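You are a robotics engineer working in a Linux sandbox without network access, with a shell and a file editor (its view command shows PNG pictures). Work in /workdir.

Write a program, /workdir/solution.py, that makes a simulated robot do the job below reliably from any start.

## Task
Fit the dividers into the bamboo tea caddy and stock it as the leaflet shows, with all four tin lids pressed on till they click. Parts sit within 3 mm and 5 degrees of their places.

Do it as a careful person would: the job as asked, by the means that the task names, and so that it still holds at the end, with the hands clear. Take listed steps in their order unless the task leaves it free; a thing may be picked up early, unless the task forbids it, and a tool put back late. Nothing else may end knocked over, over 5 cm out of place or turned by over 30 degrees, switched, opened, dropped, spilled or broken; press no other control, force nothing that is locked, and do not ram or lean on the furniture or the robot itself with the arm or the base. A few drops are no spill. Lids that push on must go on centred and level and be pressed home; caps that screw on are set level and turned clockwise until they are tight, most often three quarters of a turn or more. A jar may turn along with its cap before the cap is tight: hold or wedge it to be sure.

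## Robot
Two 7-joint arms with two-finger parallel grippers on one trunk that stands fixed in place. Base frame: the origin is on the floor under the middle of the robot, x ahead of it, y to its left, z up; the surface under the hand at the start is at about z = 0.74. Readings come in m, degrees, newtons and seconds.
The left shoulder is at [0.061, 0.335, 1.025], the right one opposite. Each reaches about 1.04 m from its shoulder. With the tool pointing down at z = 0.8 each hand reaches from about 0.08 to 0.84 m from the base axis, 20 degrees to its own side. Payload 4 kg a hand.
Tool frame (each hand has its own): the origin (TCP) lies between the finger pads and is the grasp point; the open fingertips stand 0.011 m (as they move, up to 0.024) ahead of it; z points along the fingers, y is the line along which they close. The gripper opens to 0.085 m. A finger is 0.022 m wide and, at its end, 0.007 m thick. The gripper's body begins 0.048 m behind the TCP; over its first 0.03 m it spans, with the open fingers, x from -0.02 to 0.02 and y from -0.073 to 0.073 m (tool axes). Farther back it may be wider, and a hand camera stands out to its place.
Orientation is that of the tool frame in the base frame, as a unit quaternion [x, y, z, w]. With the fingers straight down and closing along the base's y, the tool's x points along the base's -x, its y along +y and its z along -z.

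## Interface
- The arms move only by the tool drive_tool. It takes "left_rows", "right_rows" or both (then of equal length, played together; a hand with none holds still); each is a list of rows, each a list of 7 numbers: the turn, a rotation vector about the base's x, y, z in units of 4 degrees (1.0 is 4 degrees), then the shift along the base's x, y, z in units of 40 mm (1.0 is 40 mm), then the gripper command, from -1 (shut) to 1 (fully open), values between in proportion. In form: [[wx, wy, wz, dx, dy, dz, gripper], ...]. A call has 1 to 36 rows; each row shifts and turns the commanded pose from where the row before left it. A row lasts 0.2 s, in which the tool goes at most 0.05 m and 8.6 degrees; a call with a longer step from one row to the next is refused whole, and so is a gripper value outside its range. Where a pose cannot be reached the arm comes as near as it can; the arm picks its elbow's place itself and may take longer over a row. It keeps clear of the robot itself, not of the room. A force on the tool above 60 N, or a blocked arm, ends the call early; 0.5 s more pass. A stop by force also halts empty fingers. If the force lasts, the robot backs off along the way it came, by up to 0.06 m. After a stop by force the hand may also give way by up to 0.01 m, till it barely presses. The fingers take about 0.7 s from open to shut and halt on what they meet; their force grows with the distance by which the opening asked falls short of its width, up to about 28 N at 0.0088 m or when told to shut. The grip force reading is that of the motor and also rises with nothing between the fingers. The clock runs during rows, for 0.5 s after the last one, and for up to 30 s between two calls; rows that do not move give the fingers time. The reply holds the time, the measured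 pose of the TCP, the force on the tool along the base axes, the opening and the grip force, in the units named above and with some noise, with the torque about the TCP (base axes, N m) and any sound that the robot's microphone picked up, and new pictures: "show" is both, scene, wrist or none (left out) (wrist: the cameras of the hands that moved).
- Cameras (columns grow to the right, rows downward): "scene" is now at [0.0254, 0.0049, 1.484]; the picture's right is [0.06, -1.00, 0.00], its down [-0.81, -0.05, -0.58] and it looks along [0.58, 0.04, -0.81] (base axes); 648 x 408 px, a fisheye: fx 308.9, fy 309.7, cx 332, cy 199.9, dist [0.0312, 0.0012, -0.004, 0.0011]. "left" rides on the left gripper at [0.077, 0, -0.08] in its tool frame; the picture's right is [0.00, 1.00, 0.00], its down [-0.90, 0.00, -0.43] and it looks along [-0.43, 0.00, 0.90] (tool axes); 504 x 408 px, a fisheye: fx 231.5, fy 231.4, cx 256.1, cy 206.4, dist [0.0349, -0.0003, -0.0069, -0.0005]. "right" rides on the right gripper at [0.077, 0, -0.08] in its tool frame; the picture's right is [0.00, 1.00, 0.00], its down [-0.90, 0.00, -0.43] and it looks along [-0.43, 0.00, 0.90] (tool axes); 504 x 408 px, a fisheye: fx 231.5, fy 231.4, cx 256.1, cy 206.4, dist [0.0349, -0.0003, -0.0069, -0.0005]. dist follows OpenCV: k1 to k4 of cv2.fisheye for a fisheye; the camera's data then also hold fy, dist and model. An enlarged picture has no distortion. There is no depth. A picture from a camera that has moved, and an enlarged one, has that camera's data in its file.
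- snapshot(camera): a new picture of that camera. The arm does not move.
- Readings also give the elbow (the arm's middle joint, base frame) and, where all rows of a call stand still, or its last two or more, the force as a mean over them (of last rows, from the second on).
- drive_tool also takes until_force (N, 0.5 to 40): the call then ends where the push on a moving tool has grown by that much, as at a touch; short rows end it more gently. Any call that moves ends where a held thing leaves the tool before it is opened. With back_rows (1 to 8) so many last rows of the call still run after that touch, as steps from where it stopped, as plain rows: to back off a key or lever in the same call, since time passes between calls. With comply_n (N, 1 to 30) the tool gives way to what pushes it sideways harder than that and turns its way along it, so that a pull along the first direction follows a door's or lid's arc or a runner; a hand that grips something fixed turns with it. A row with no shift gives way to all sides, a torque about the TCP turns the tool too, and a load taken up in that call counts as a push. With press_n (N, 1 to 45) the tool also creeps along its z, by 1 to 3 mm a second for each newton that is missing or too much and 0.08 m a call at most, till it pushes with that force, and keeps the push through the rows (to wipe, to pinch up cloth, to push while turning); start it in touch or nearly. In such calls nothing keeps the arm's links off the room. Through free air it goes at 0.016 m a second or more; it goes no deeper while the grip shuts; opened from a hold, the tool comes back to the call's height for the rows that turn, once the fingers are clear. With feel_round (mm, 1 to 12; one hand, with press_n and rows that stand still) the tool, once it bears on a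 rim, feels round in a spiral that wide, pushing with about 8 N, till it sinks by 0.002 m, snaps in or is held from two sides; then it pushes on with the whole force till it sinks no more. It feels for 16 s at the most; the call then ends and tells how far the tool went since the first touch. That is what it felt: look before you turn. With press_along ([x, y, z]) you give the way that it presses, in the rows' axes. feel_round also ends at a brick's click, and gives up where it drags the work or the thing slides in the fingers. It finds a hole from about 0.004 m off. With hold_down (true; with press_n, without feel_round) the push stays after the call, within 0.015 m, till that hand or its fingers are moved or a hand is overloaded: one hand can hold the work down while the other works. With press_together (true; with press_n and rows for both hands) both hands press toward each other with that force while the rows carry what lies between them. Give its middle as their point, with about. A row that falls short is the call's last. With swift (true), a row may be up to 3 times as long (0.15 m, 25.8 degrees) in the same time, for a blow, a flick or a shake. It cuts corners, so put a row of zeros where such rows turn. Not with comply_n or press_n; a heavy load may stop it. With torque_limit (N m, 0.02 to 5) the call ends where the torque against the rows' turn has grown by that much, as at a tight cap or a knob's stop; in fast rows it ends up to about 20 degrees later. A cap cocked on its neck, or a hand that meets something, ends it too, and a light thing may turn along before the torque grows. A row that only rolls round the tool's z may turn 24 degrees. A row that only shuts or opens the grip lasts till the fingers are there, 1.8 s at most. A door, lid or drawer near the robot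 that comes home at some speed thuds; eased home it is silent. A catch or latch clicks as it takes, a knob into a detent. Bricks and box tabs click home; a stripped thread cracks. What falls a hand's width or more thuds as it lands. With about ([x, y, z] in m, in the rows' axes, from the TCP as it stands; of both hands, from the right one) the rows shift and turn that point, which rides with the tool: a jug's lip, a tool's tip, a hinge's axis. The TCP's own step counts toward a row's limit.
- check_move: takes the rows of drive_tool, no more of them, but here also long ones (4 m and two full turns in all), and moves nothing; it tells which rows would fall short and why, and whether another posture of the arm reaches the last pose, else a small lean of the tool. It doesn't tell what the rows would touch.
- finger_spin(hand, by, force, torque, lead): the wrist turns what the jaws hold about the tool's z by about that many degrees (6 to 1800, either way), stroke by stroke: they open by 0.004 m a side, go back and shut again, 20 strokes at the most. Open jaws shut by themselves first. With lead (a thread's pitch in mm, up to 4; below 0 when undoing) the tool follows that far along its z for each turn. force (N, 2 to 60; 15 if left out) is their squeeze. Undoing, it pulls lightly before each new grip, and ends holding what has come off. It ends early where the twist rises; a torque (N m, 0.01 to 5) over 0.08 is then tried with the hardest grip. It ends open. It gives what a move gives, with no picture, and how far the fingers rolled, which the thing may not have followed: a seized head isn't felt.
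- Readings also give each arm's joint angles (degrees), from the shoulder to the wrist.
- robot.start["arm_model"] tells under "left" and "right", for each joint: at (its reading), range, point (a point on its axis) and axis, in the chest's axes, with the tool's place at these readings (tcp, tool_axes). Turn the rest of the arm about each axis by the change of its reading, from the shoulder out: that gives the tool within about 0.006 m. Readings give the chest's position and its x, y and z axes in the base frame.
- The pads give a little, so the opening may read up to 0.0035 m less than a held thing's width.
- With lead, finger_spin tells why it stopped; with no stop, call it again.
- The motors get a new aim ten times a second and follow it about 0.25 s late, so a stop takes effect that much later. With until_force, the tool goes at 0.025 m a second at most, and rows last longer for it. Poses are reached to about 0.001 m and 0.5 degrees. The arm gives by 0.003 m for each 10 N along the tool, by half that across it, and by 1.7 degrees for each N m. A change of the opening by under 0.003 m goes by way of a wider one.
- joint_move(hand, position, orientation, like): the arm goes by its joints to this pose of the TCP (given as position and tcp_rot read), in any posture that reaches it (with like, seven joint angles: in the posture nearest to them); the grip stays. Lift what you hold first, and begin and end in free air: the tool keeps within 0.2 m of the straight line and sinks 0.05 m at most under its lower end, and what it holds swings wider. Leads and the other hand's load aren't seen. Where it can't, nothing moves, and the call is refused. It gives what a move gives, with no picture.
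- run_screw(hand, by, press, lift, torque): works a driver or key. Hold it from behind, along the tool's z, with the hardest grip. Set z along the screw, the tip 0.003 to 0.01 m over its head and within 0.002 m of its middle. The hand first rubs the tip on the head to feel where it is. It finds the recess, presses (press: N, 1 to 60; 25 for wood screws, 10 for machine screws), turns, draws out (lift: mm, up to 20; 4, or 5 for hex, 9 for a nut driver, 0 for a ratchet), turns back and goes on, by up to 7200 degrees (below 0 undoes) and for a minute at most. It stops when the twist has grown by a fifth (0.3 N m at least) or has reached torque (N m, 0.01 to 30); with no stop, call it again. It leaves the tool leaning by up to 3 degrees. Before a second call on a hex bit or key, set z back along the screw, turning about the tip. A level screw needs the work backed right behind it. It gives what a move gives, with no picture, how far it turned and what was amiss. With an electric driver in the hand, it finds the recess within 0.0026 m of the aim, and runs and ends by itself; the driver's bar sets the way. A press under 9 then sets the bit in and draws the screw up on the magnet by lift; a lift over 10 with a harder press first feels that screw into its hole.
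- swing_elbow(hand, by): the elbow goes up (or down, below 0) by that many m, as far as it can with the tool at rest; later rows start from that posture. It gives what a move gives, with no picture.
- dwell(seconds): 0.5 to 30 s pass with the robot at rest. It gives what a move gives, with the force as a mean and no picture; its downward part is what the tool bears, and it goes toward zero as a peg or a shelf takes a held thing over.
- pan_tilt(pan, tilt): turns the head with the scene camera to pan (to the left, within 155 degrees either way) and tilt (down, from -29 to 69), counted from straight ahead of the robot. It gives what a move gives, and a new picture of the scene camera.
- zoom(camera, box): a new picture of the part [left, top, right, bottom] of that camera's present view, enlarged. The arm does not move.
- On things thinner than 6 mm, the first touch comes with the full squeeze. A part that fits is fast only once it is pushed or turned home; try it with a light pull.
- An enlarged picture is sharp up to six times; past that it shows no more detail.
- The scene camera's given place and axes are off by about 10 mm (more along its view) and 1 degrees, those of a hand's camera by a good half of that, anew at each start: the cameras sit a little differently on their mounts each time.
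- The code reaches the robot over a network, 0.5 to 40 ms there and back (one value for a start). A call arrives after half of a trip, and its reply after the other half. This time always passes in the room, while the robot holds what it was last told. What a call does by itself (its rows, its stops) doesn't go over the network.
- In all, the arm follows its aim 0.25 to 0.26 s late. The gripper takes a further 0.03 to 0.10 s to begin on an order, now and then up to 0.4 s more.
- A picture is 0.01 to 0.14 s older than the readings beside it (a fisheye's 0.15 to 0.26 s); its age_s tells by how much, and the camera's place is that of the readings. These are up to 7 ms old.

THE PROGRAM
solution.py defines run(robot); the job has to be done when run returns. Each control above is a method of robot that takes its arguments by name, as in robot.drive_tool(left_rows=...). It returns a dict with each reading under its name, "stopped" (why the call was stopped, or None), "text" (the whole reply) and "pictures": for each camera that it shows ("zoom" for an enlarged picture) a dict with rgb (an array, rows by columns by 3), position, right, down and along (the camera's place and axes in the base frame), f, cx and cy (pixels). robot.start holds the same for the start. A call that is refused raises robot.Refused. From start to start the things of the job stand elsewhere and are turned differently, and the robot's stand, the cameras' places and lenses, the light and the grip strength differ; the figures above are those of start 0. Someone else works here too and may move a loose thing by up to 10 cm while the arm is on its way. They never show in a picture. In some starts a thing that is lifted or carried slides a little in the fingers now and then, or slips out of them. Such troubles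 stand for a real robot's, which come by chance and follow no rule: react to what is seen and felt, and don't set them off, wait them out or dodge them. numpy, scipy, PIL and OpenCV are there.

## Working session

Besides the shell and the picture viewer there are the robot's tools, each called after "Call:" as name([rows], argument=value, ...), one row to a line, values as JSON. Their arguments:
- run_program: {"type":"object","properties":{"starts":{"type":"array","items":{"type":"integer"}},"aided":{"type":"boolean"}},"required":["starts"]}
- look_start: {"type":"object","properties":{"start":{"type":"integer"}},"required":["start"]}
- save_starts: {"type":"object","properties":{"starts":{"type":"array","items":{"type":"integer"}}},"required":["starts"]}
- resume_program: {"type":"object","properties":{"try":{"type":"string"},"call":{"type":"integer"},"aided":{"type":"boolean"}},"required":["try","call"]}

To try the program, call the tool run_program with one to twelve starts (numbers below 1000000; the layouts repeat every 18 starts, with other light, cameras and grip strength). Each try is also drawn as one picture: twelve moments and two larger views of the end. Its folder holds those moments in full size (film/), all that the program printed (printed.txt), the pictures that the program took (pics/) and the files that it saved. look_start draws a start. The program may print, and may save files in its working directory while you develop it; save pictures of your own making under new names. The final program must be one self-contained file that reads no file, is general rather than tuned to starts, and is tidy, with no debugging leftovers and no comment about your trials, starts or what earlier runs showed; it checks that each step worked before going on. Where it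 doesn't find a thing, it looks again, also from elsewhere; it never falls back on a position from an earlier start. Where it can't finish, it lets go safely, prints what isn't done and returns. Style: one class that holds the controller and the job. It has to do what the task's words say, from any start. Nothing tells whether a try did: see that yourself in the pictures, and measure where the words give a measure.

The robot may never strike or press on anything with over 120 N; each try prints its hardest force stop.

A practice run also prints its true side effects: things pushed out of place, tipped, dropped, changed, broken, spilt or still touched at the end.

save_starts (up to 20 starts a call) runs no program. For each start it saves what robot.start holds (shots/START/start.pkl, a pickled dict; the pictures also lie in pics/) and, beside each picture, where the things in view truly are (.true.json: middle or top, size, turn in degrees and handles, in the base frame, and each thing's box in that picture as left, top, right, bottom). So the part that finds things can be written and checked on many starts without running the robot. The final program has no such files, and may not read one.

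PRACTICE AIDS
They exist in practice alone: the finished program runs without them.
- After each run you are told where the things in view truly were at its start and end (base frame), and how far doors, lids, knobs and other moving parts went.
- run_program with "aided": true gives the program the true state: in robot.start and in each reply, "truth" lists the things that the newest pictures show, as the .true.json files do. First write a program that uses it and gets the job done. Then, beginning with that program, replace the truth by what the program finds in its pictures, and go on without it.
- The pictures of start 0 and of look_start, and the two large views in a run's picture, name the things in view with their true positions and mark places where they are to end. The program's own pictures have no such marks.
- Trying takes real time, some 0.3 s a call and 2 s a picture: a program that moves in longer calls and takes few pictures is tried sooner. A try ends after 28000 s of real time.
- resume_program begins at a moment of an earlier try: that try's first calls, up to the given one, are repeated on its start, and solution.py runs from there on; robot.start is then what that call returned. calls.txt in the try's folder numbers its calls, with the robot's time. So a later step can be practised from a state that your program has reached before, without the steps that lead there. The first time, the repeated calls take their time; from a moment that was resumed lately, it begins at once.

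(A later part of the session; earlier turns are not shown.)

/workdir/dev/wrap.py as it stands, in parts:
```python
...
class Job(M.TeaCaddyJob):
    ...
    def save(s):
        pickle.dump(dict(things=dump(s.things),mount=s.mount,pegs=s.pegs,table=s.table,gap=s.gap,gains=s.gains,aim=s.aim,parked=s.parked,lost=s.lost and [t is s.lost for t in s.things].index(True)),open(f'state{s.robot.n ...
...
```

View /workdir/tmp/end2.png

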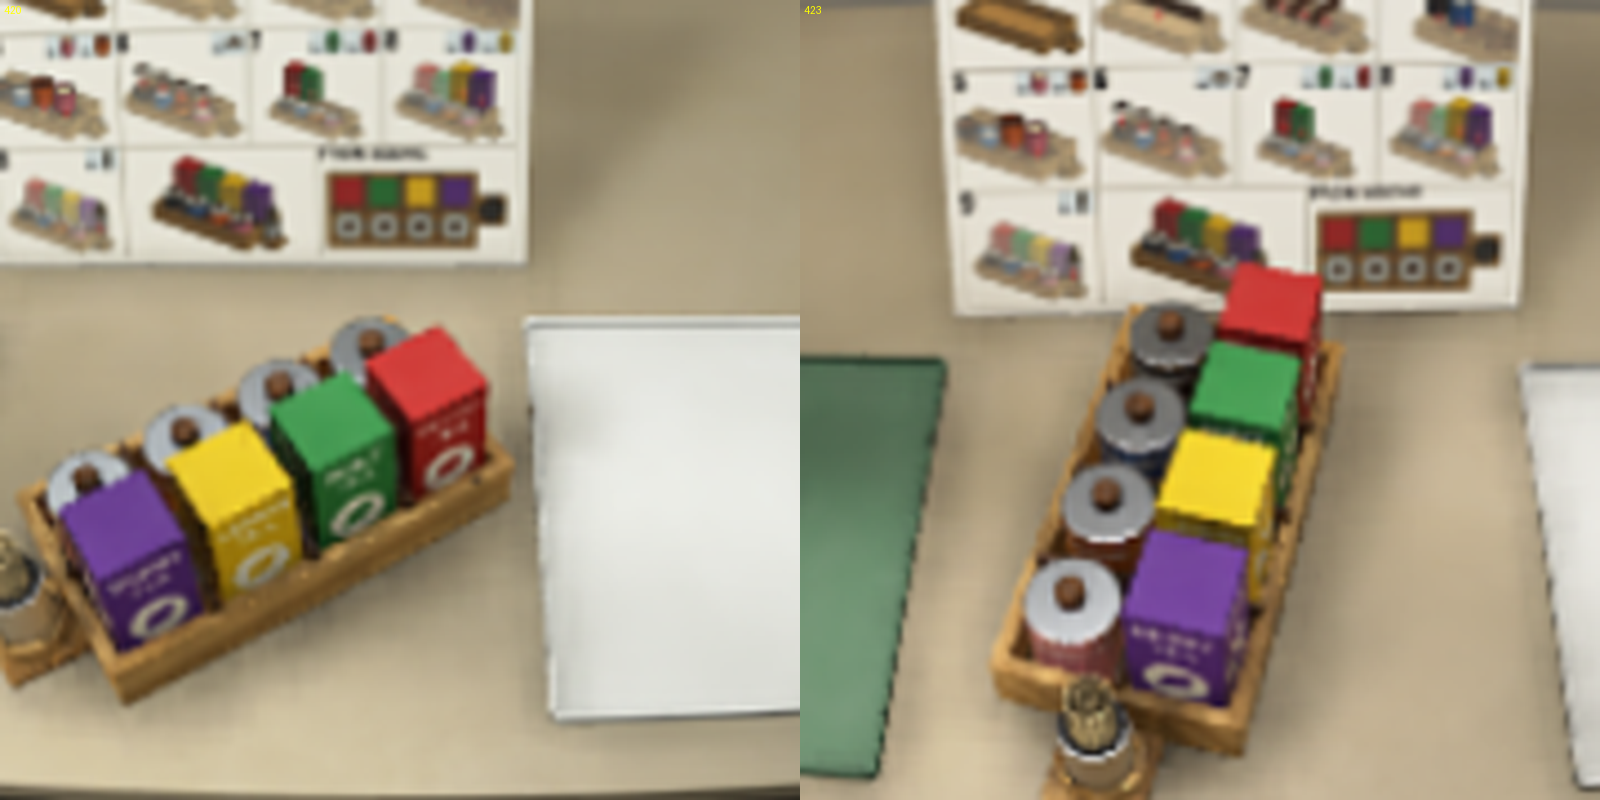

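```bash
cd /workdir && sed -n 1440,1475p solution.py && python3 - <<'E'
from PIL import Image, ImageDraw
import glob
ds=sorted(glob.glob('runs/055_*')+glob.glob('runs/056_*'))
for k in range(0,10,2):
    M=Image.new('RGB',(1600,1400))
    for j,d in enumerate(ds[k:k+2]):
        im=Image.open(d+'/film.png').convert('RGB').crop((0,670,640,950)).resize((1600,700),Image.LANCZOS)
        ImageDraw.Draw(im).text((4,4),d[-3:],fill=(255,255,255))
        M.paste(im,(0,j*700))
    M.save(f'tmp/lab{k}.png')
E
```

```text
            return
        self.drive(hand, paced([self.station(hand), at(.001, rim - .006, dip)], .0015))
        if self.feel(hand, [at(.001, rim - .007, 0), at(.001, .005, 0)], 12, .003):
            self.feel(hand, [at(.0005, -.005, 0)], 8, .0015)

    def press_on(self, tin):
        """Presses the held lid home. True if it clicked; the hand then holds the shut tin."""
        held = self.held
        for force in (22, 20):
            self.feel(held.hand, [self.station(held.hand) - .015 * LIFT], force, .0015)
            if any(sound in self.now.get('heard', '') for sound in ('snap', 'click')):
                self.things = [t for t in self.things if t is not held.thing]
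                tin.kind, tin.place = KINDS['shut tin'], None
                held.thing, held.origin = tin, tin.F
                held.F = held.gripped = held.F @ frame(-LID_SEAT * UP)
                return True
        return False

    def settle(self):
        """Sets the held part down anew in its compartment until the readings have it in the middle."""
        thing, hand, lead = self.held.thing, self.held.hand, np.zeros(3)
        goal = self.caddy.F @ thing.goal
        for attempt in range(5):
            F = self.held_frame()
            miss, turn = (F - goal)[:3, 3] * [1, 1, 0], askew(thing.kind, F, goal)
            if np.linalg.norm(miss) < .0007 + .0001 * attempt and abs(turn) < 1.5:
                return
            lead -= .4 * miss * bool(attempt)
            station = self.station_for(frame([*(goal[:3, 3] + lead)[:2], F[2, 3]], yaw_of(F) - turn))
            self.move(hand, [self.station(hand) + .004 * LIFT, station + .004 * LIFT], .003)
            self.feel(hand, [station - .008 * LIFT], 3, .0015)

    def release(self):
        """Lets go of the held part where it stands and takes the hand up."""
        thing, hand, F, self.held = self.held.thing, self.held.hand, self.held_frame(), None
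        thing.F = frame(F[:3, 3], yaw_of(F))
```

View /workdir/tmp/lab0.png

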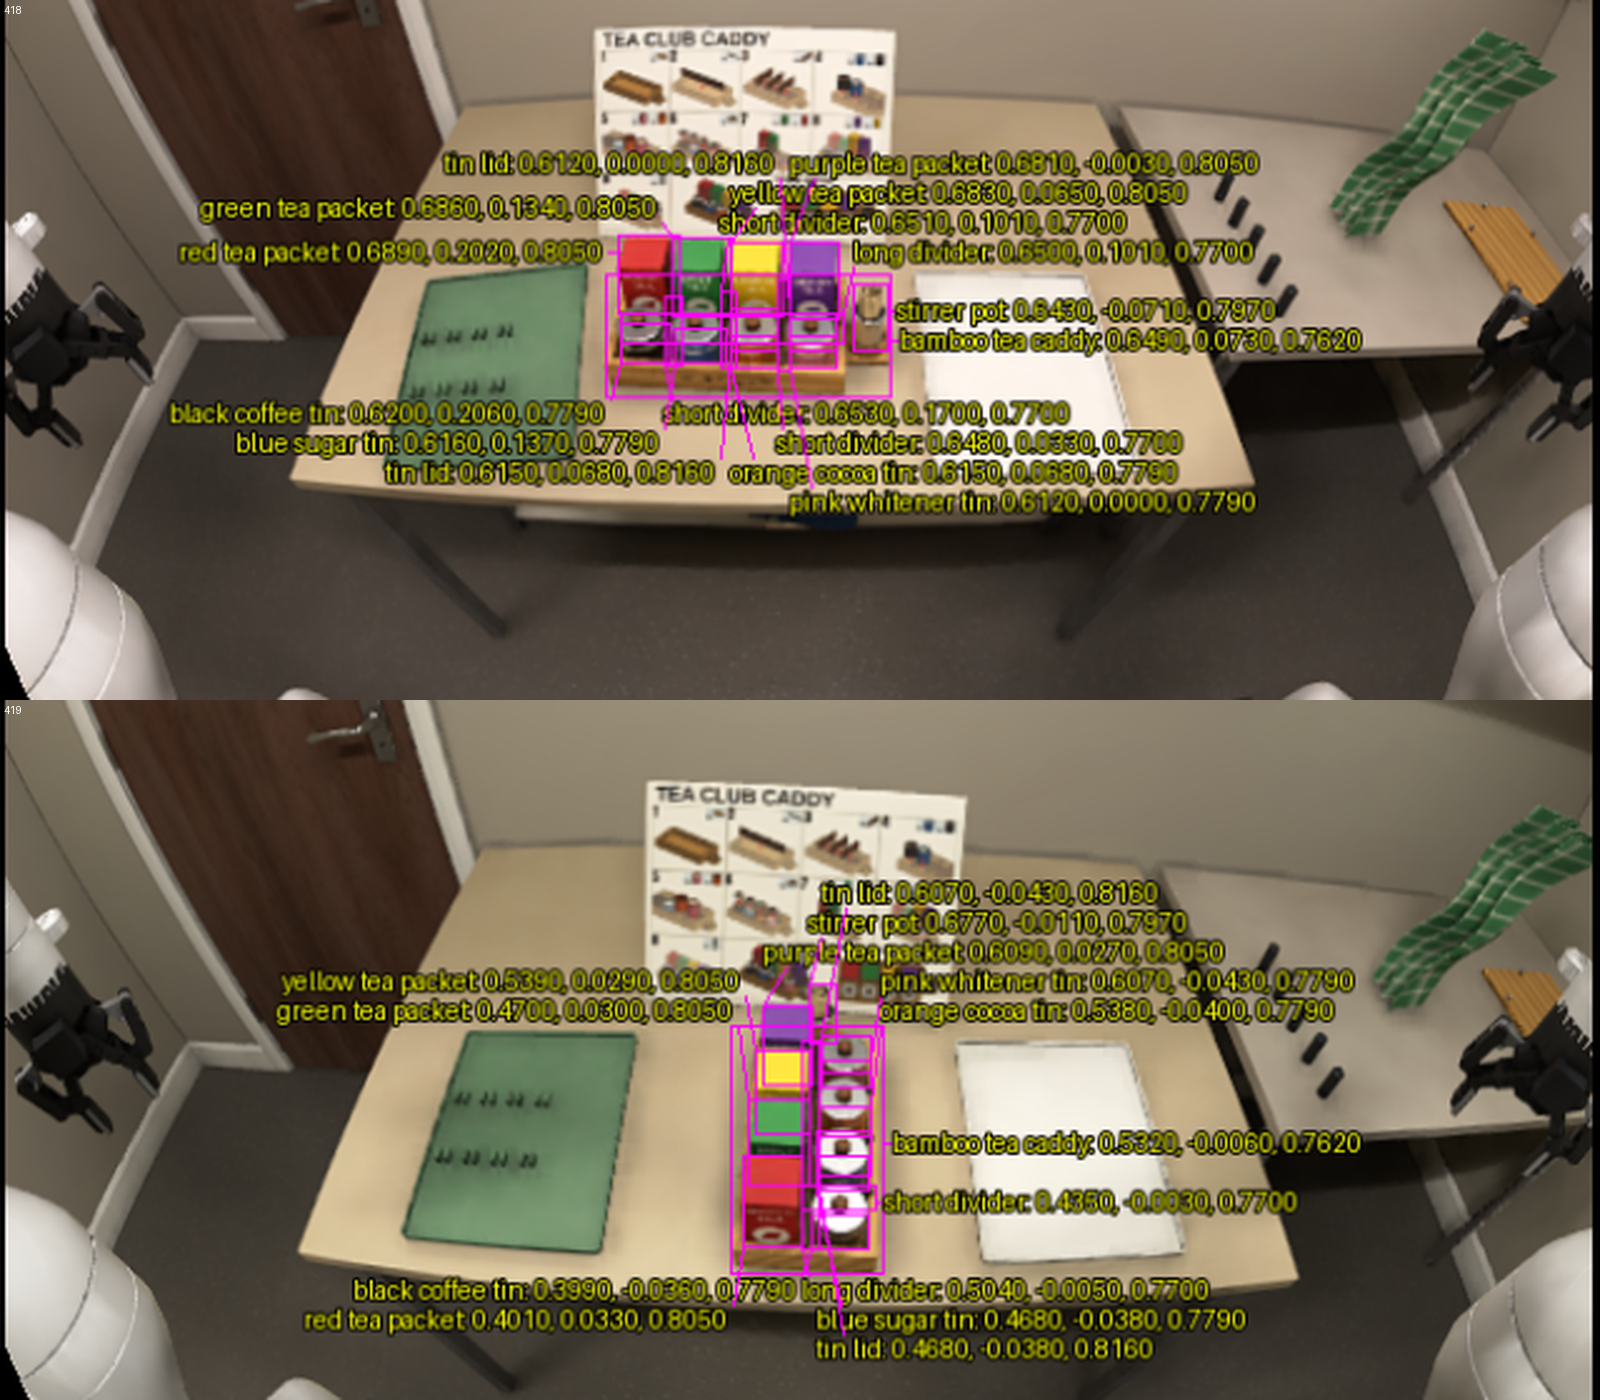

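View /workdir/tmp/lab2.png

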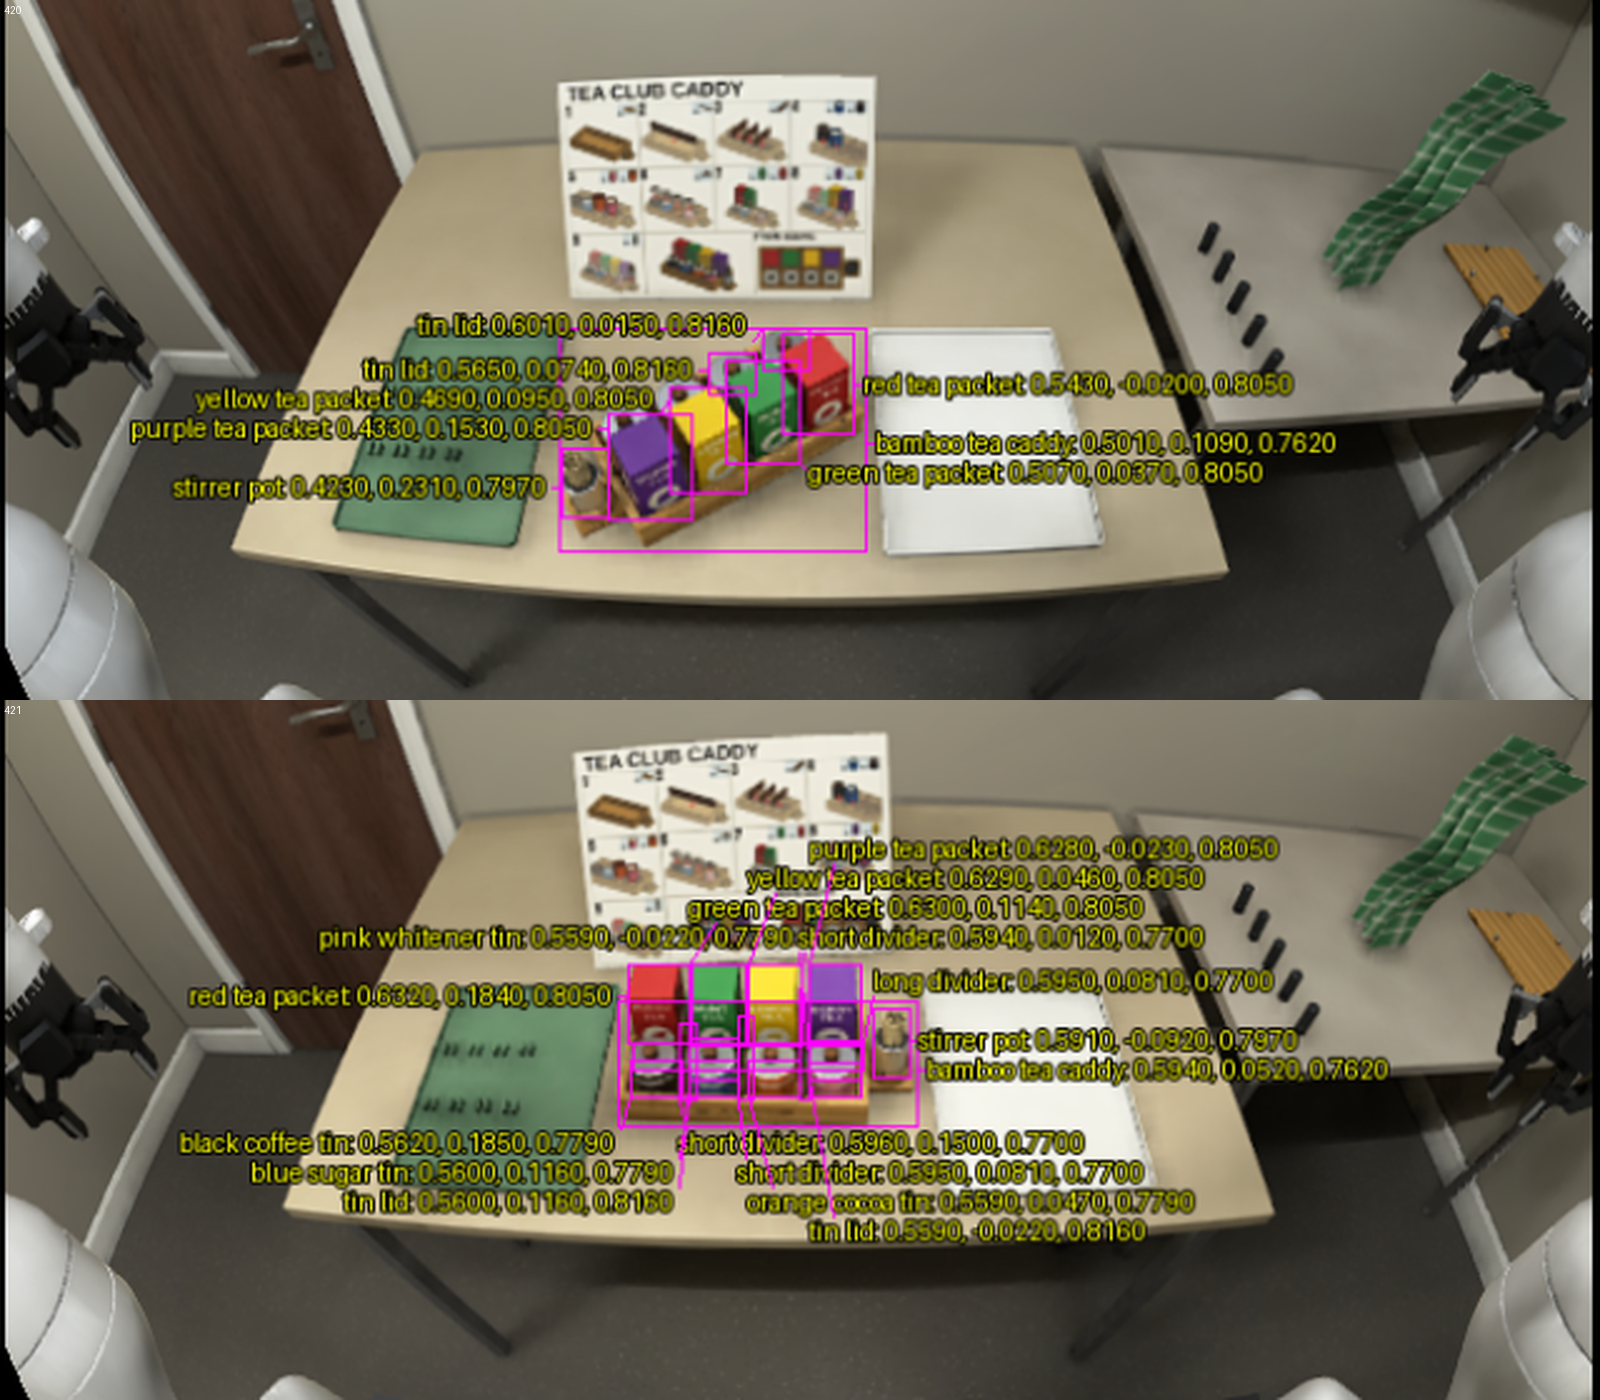

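View /workdir/tmp/lab4.png

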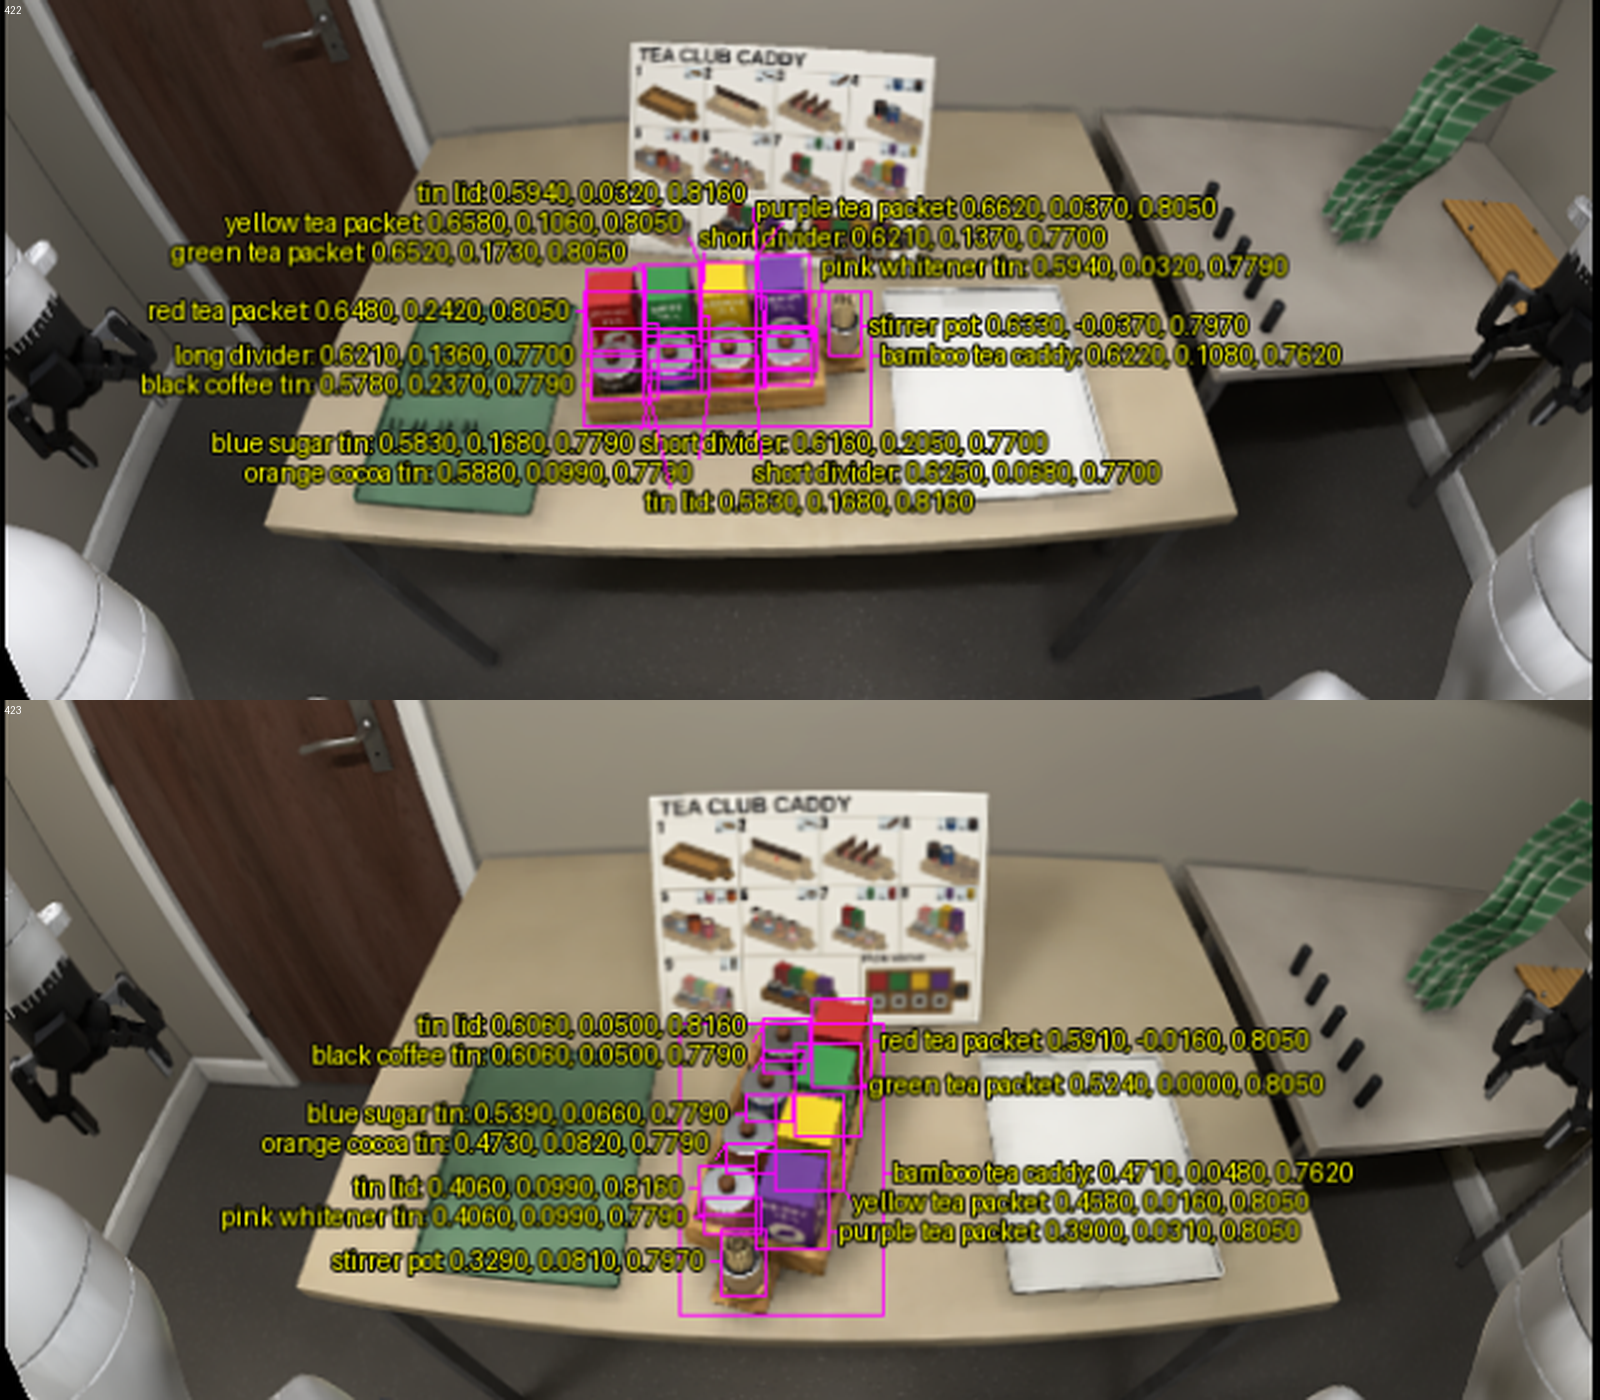

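View /workdir/tmp/lab6.png

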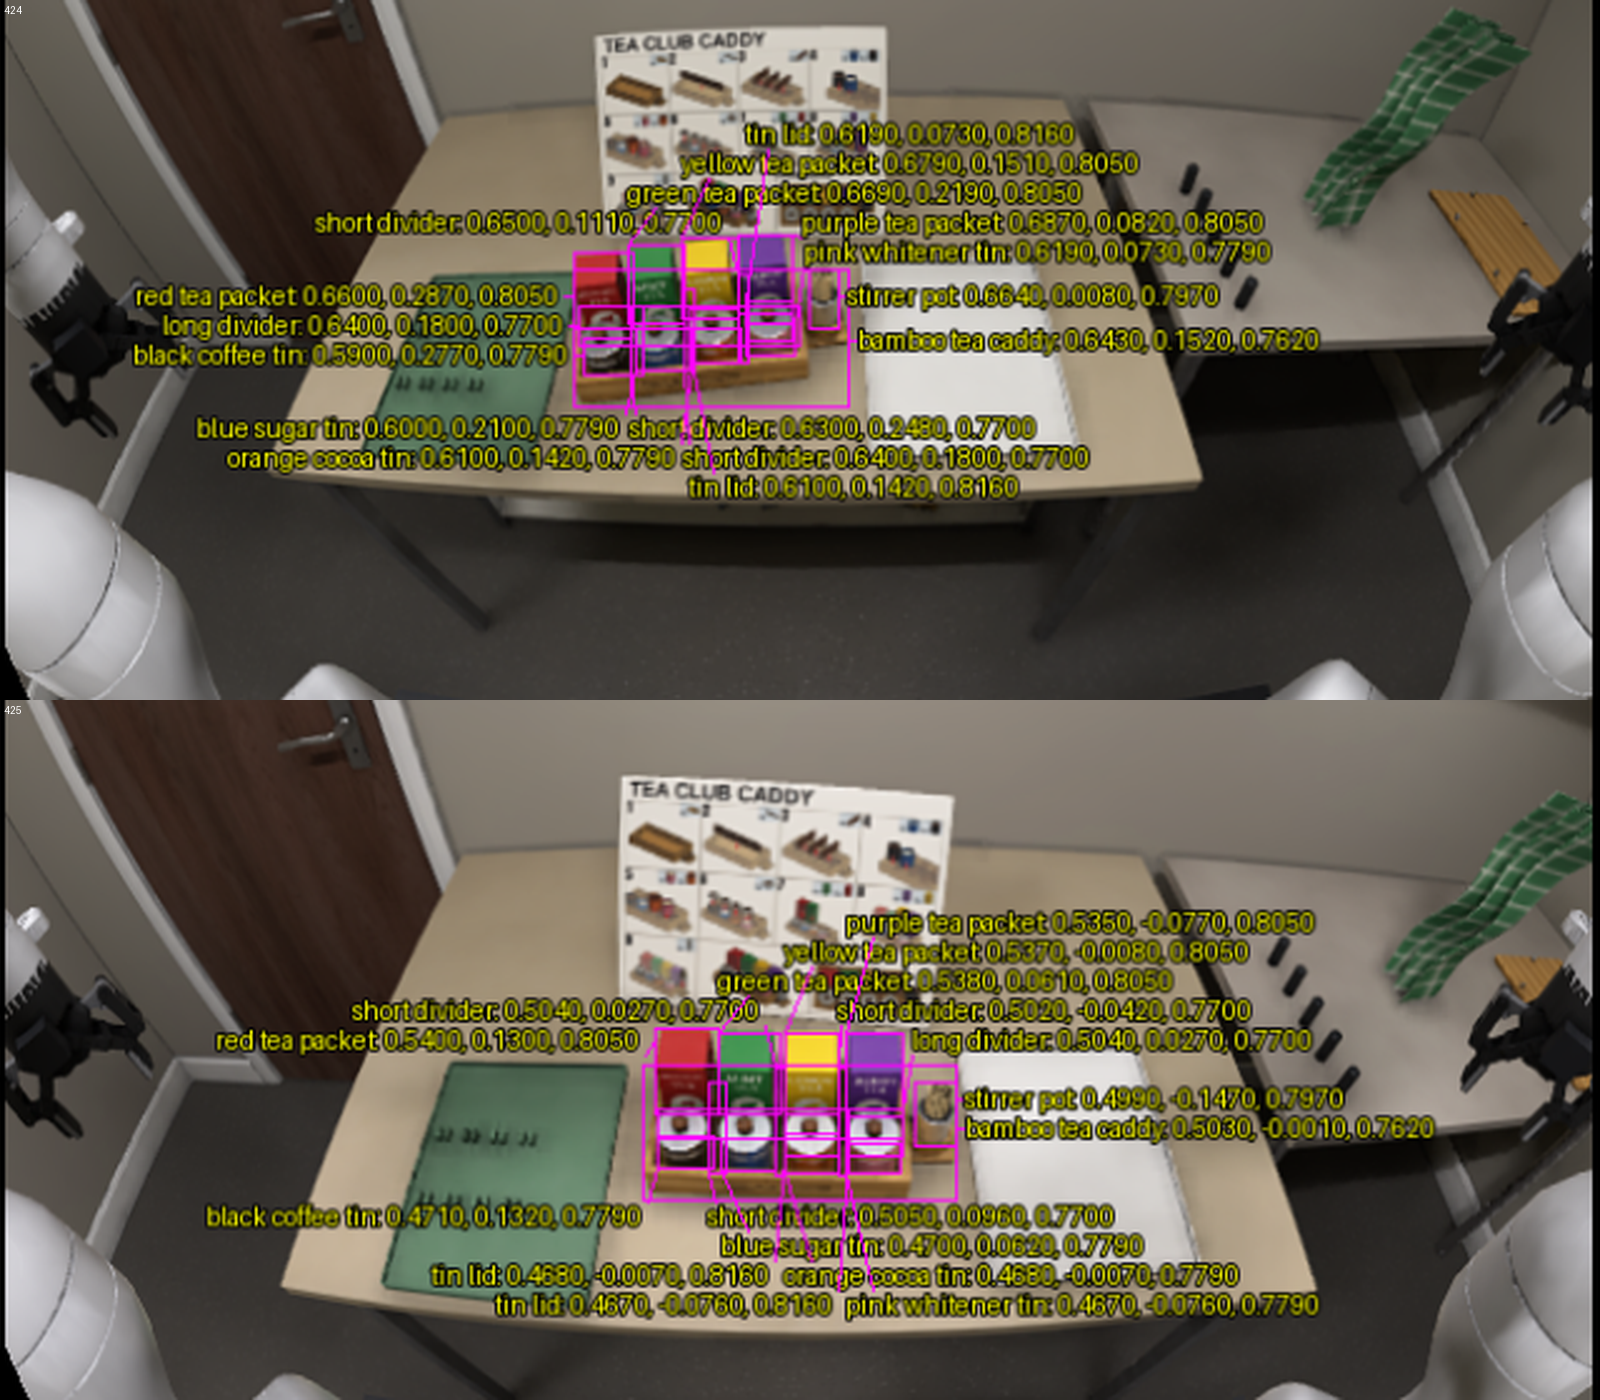

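View /workdir/tmp/lab8.png

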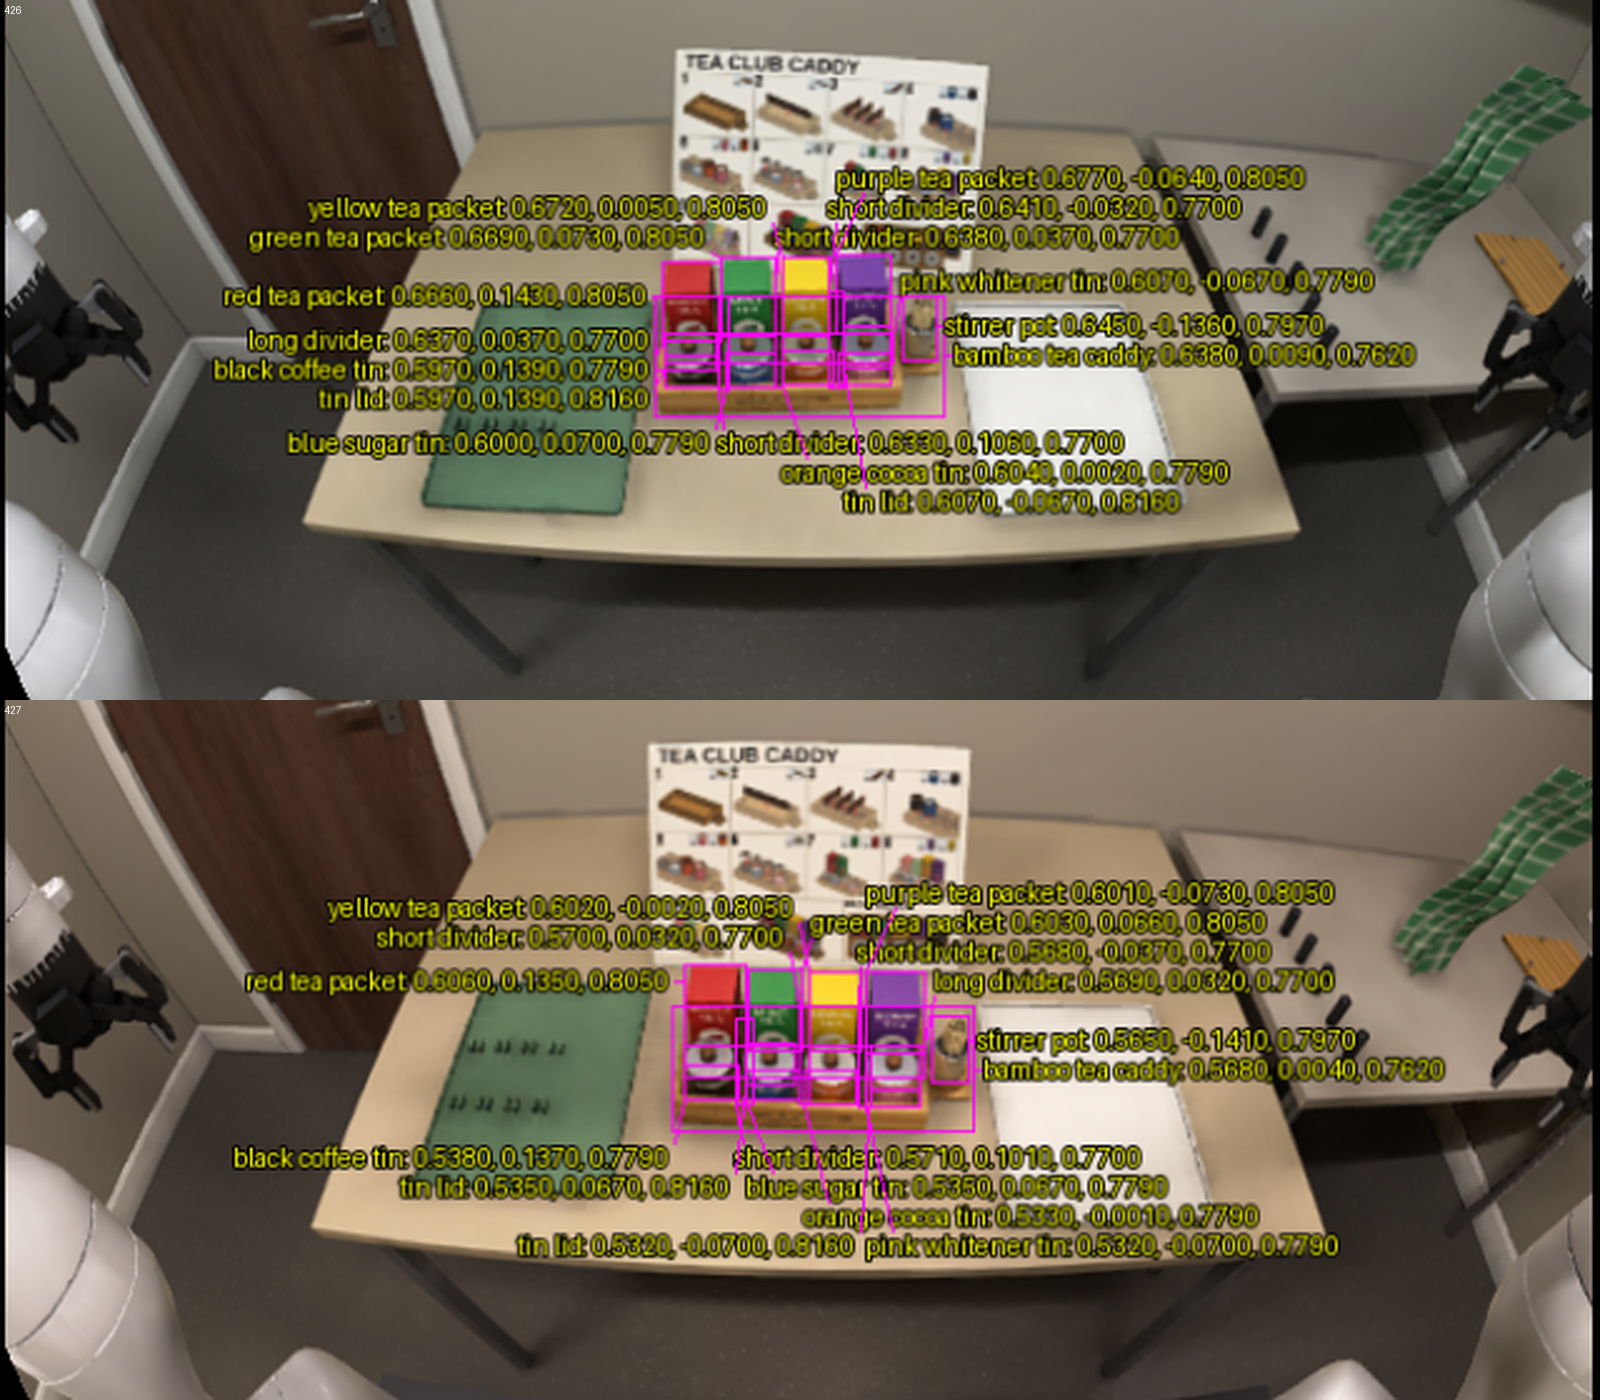

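```bash
cd /workdir && python3 - <<'E'
import numpy as np
G=dict(red=(-103.5,34.5),green=(-34.5,34.5),yellow=(34.5,34.5),purple=(103.5,34.5),black=(-103.5,-34.5),blue=(-34.5,-34.5),orange=(34.5,-34.5),pink=(103.5,-34.5),long=(0,0),s1=(-69,0),s2=(0,0),s3=(69,0),pot=(173,0))
D={
418:dict(c=(649,73),red=(689,202),green=(686,134),yellow=(683,65),purple=(681,-3),black=(620,206),blue=(616,137),orange=(615,68),pink=(612,0),long=(650,101),s1=(653,170),s2=(651,101),s3=(648,33),pot=(643,-71)),
419:dict(c=(532,-6),red=(401,33),green=(470,30),yellow=(539,29),purple=(609,27),black=(399,-36),blue=(468,-38),orange=(538,-40),pink=(607,-43),long=(504,-5),s1=(435,-3),pot=(677,-11)),
420:dict(c=(501,109),red=(543,-20),green=(507,37),yellow=(469,95),purple=(433,153),black=(601,15),blue=(565,74),pot=(423,231)),
421:dict(c=(594,52),red=(632,184),green=(630,114),yellow=(629,46),purple=(628,-23),black=(562,185),blue=(560,116),orange=(559,47),pink=(559,-22),long=(595,81),s1=(596,150),s2=(595,81),s3=(594,12),pot=(591,-92)),
422:dict(c=(622,108),red=(648,242),green=(652,173),yellow=(658,106),purple=(662,37),black=(578,237),blue=(583,168),orange=(588,99),pink=(594,32),long=(621,136),s1=(616,205),s2=(621,137),s3=(625,68),pot=(633,-37)),
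423:dict(c=(471,48),red=(591,-16),green=(524,0),yellow=(458,16),purple=(390,31),black=(606,50),blue=(539,66),orange=(473,82),pink=(406,99),pot=(329,81)),
424:dict(c=(643,152),red=(660,287),green=(669,219),yellow=(679,151),purple=(687,82),black=(590,277),blue=(600,210),orange=(610,142),pink=(619,73),long=(640,180),s1=(630,248),s2=(640,180),s3=(650,111),pot=(664,8)),
425:dict(c=(503,-1),red=(540,130),green=(538,61),yellow=(537,-8),purple=(535,-77),black=(471,132),blue=(470,62),orange=(468,-7),pink=(467,-76),long=(504,27),s1=(505,96),s2=(504,27),s3=(502,-42),pot=(499,-147)),
426:dict(c=(638,9),red=(666,143),green=(669,73),yellow=(672,5),purple=(677,-64),black=(597,139),blue=(600,70),orange=(604,2),pink=(607,-67),long=(637,37),s1=(633,106),s2=(638,37),s3=(641,-32),pot=(645,-136)),
427:dict(c=(568,4),red=(606,135),green=(603,66),yellow=(602,-2),purple=(601,-73),black=(538,137),blue=(535,67),orange=(533,-1),pink=(532,-70),long=(569,32),s1=(571,101),s2=(570,32),s3=(568,-37),pot=(565,-141))}
for s,d in D.items():
    c=np.array(d.pop('c'),float); k=list(d)
    P=np.array([d[n] for n in k])-c; Q=np.array([G[n] for n in k])-[28.2,0]
    a=np.arctan2((Q[:,0]*P[:,1]-Q[:,1]*P[:,0]).sum(),(Q*P).sum())
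    R=np.array([[np.cos(a),-np.sin(a)],[np.sin(a),np.cos(a)]])
    e=np.linalg.norm(P-Q@R.T,axis=1)
    print(s,len(k),'parts, worst %.1f mm'%e.max(),k[e.argmax()])
E
python3 -c "import ast;ast.parse(open('/workdir/solution.py').read())"
```

```text
418 13 parts, worst 1.2 mm red
419 11 parts, worst 1.1 mm purple
420 7 parts, worst 1.8 mm purple
421 13 parts, worst 1.4 mm red
422 13 parts, worst 2.1 mm yellow
423 9 parts, worst 1.5 mm black
424 13 parts, worst 1.5 mm s3
425 13 parts, worst 1.5 mm pot
426 13 parts, worst 1.4 mm s2
427 13 parts, worst 1.3 mm s2
```

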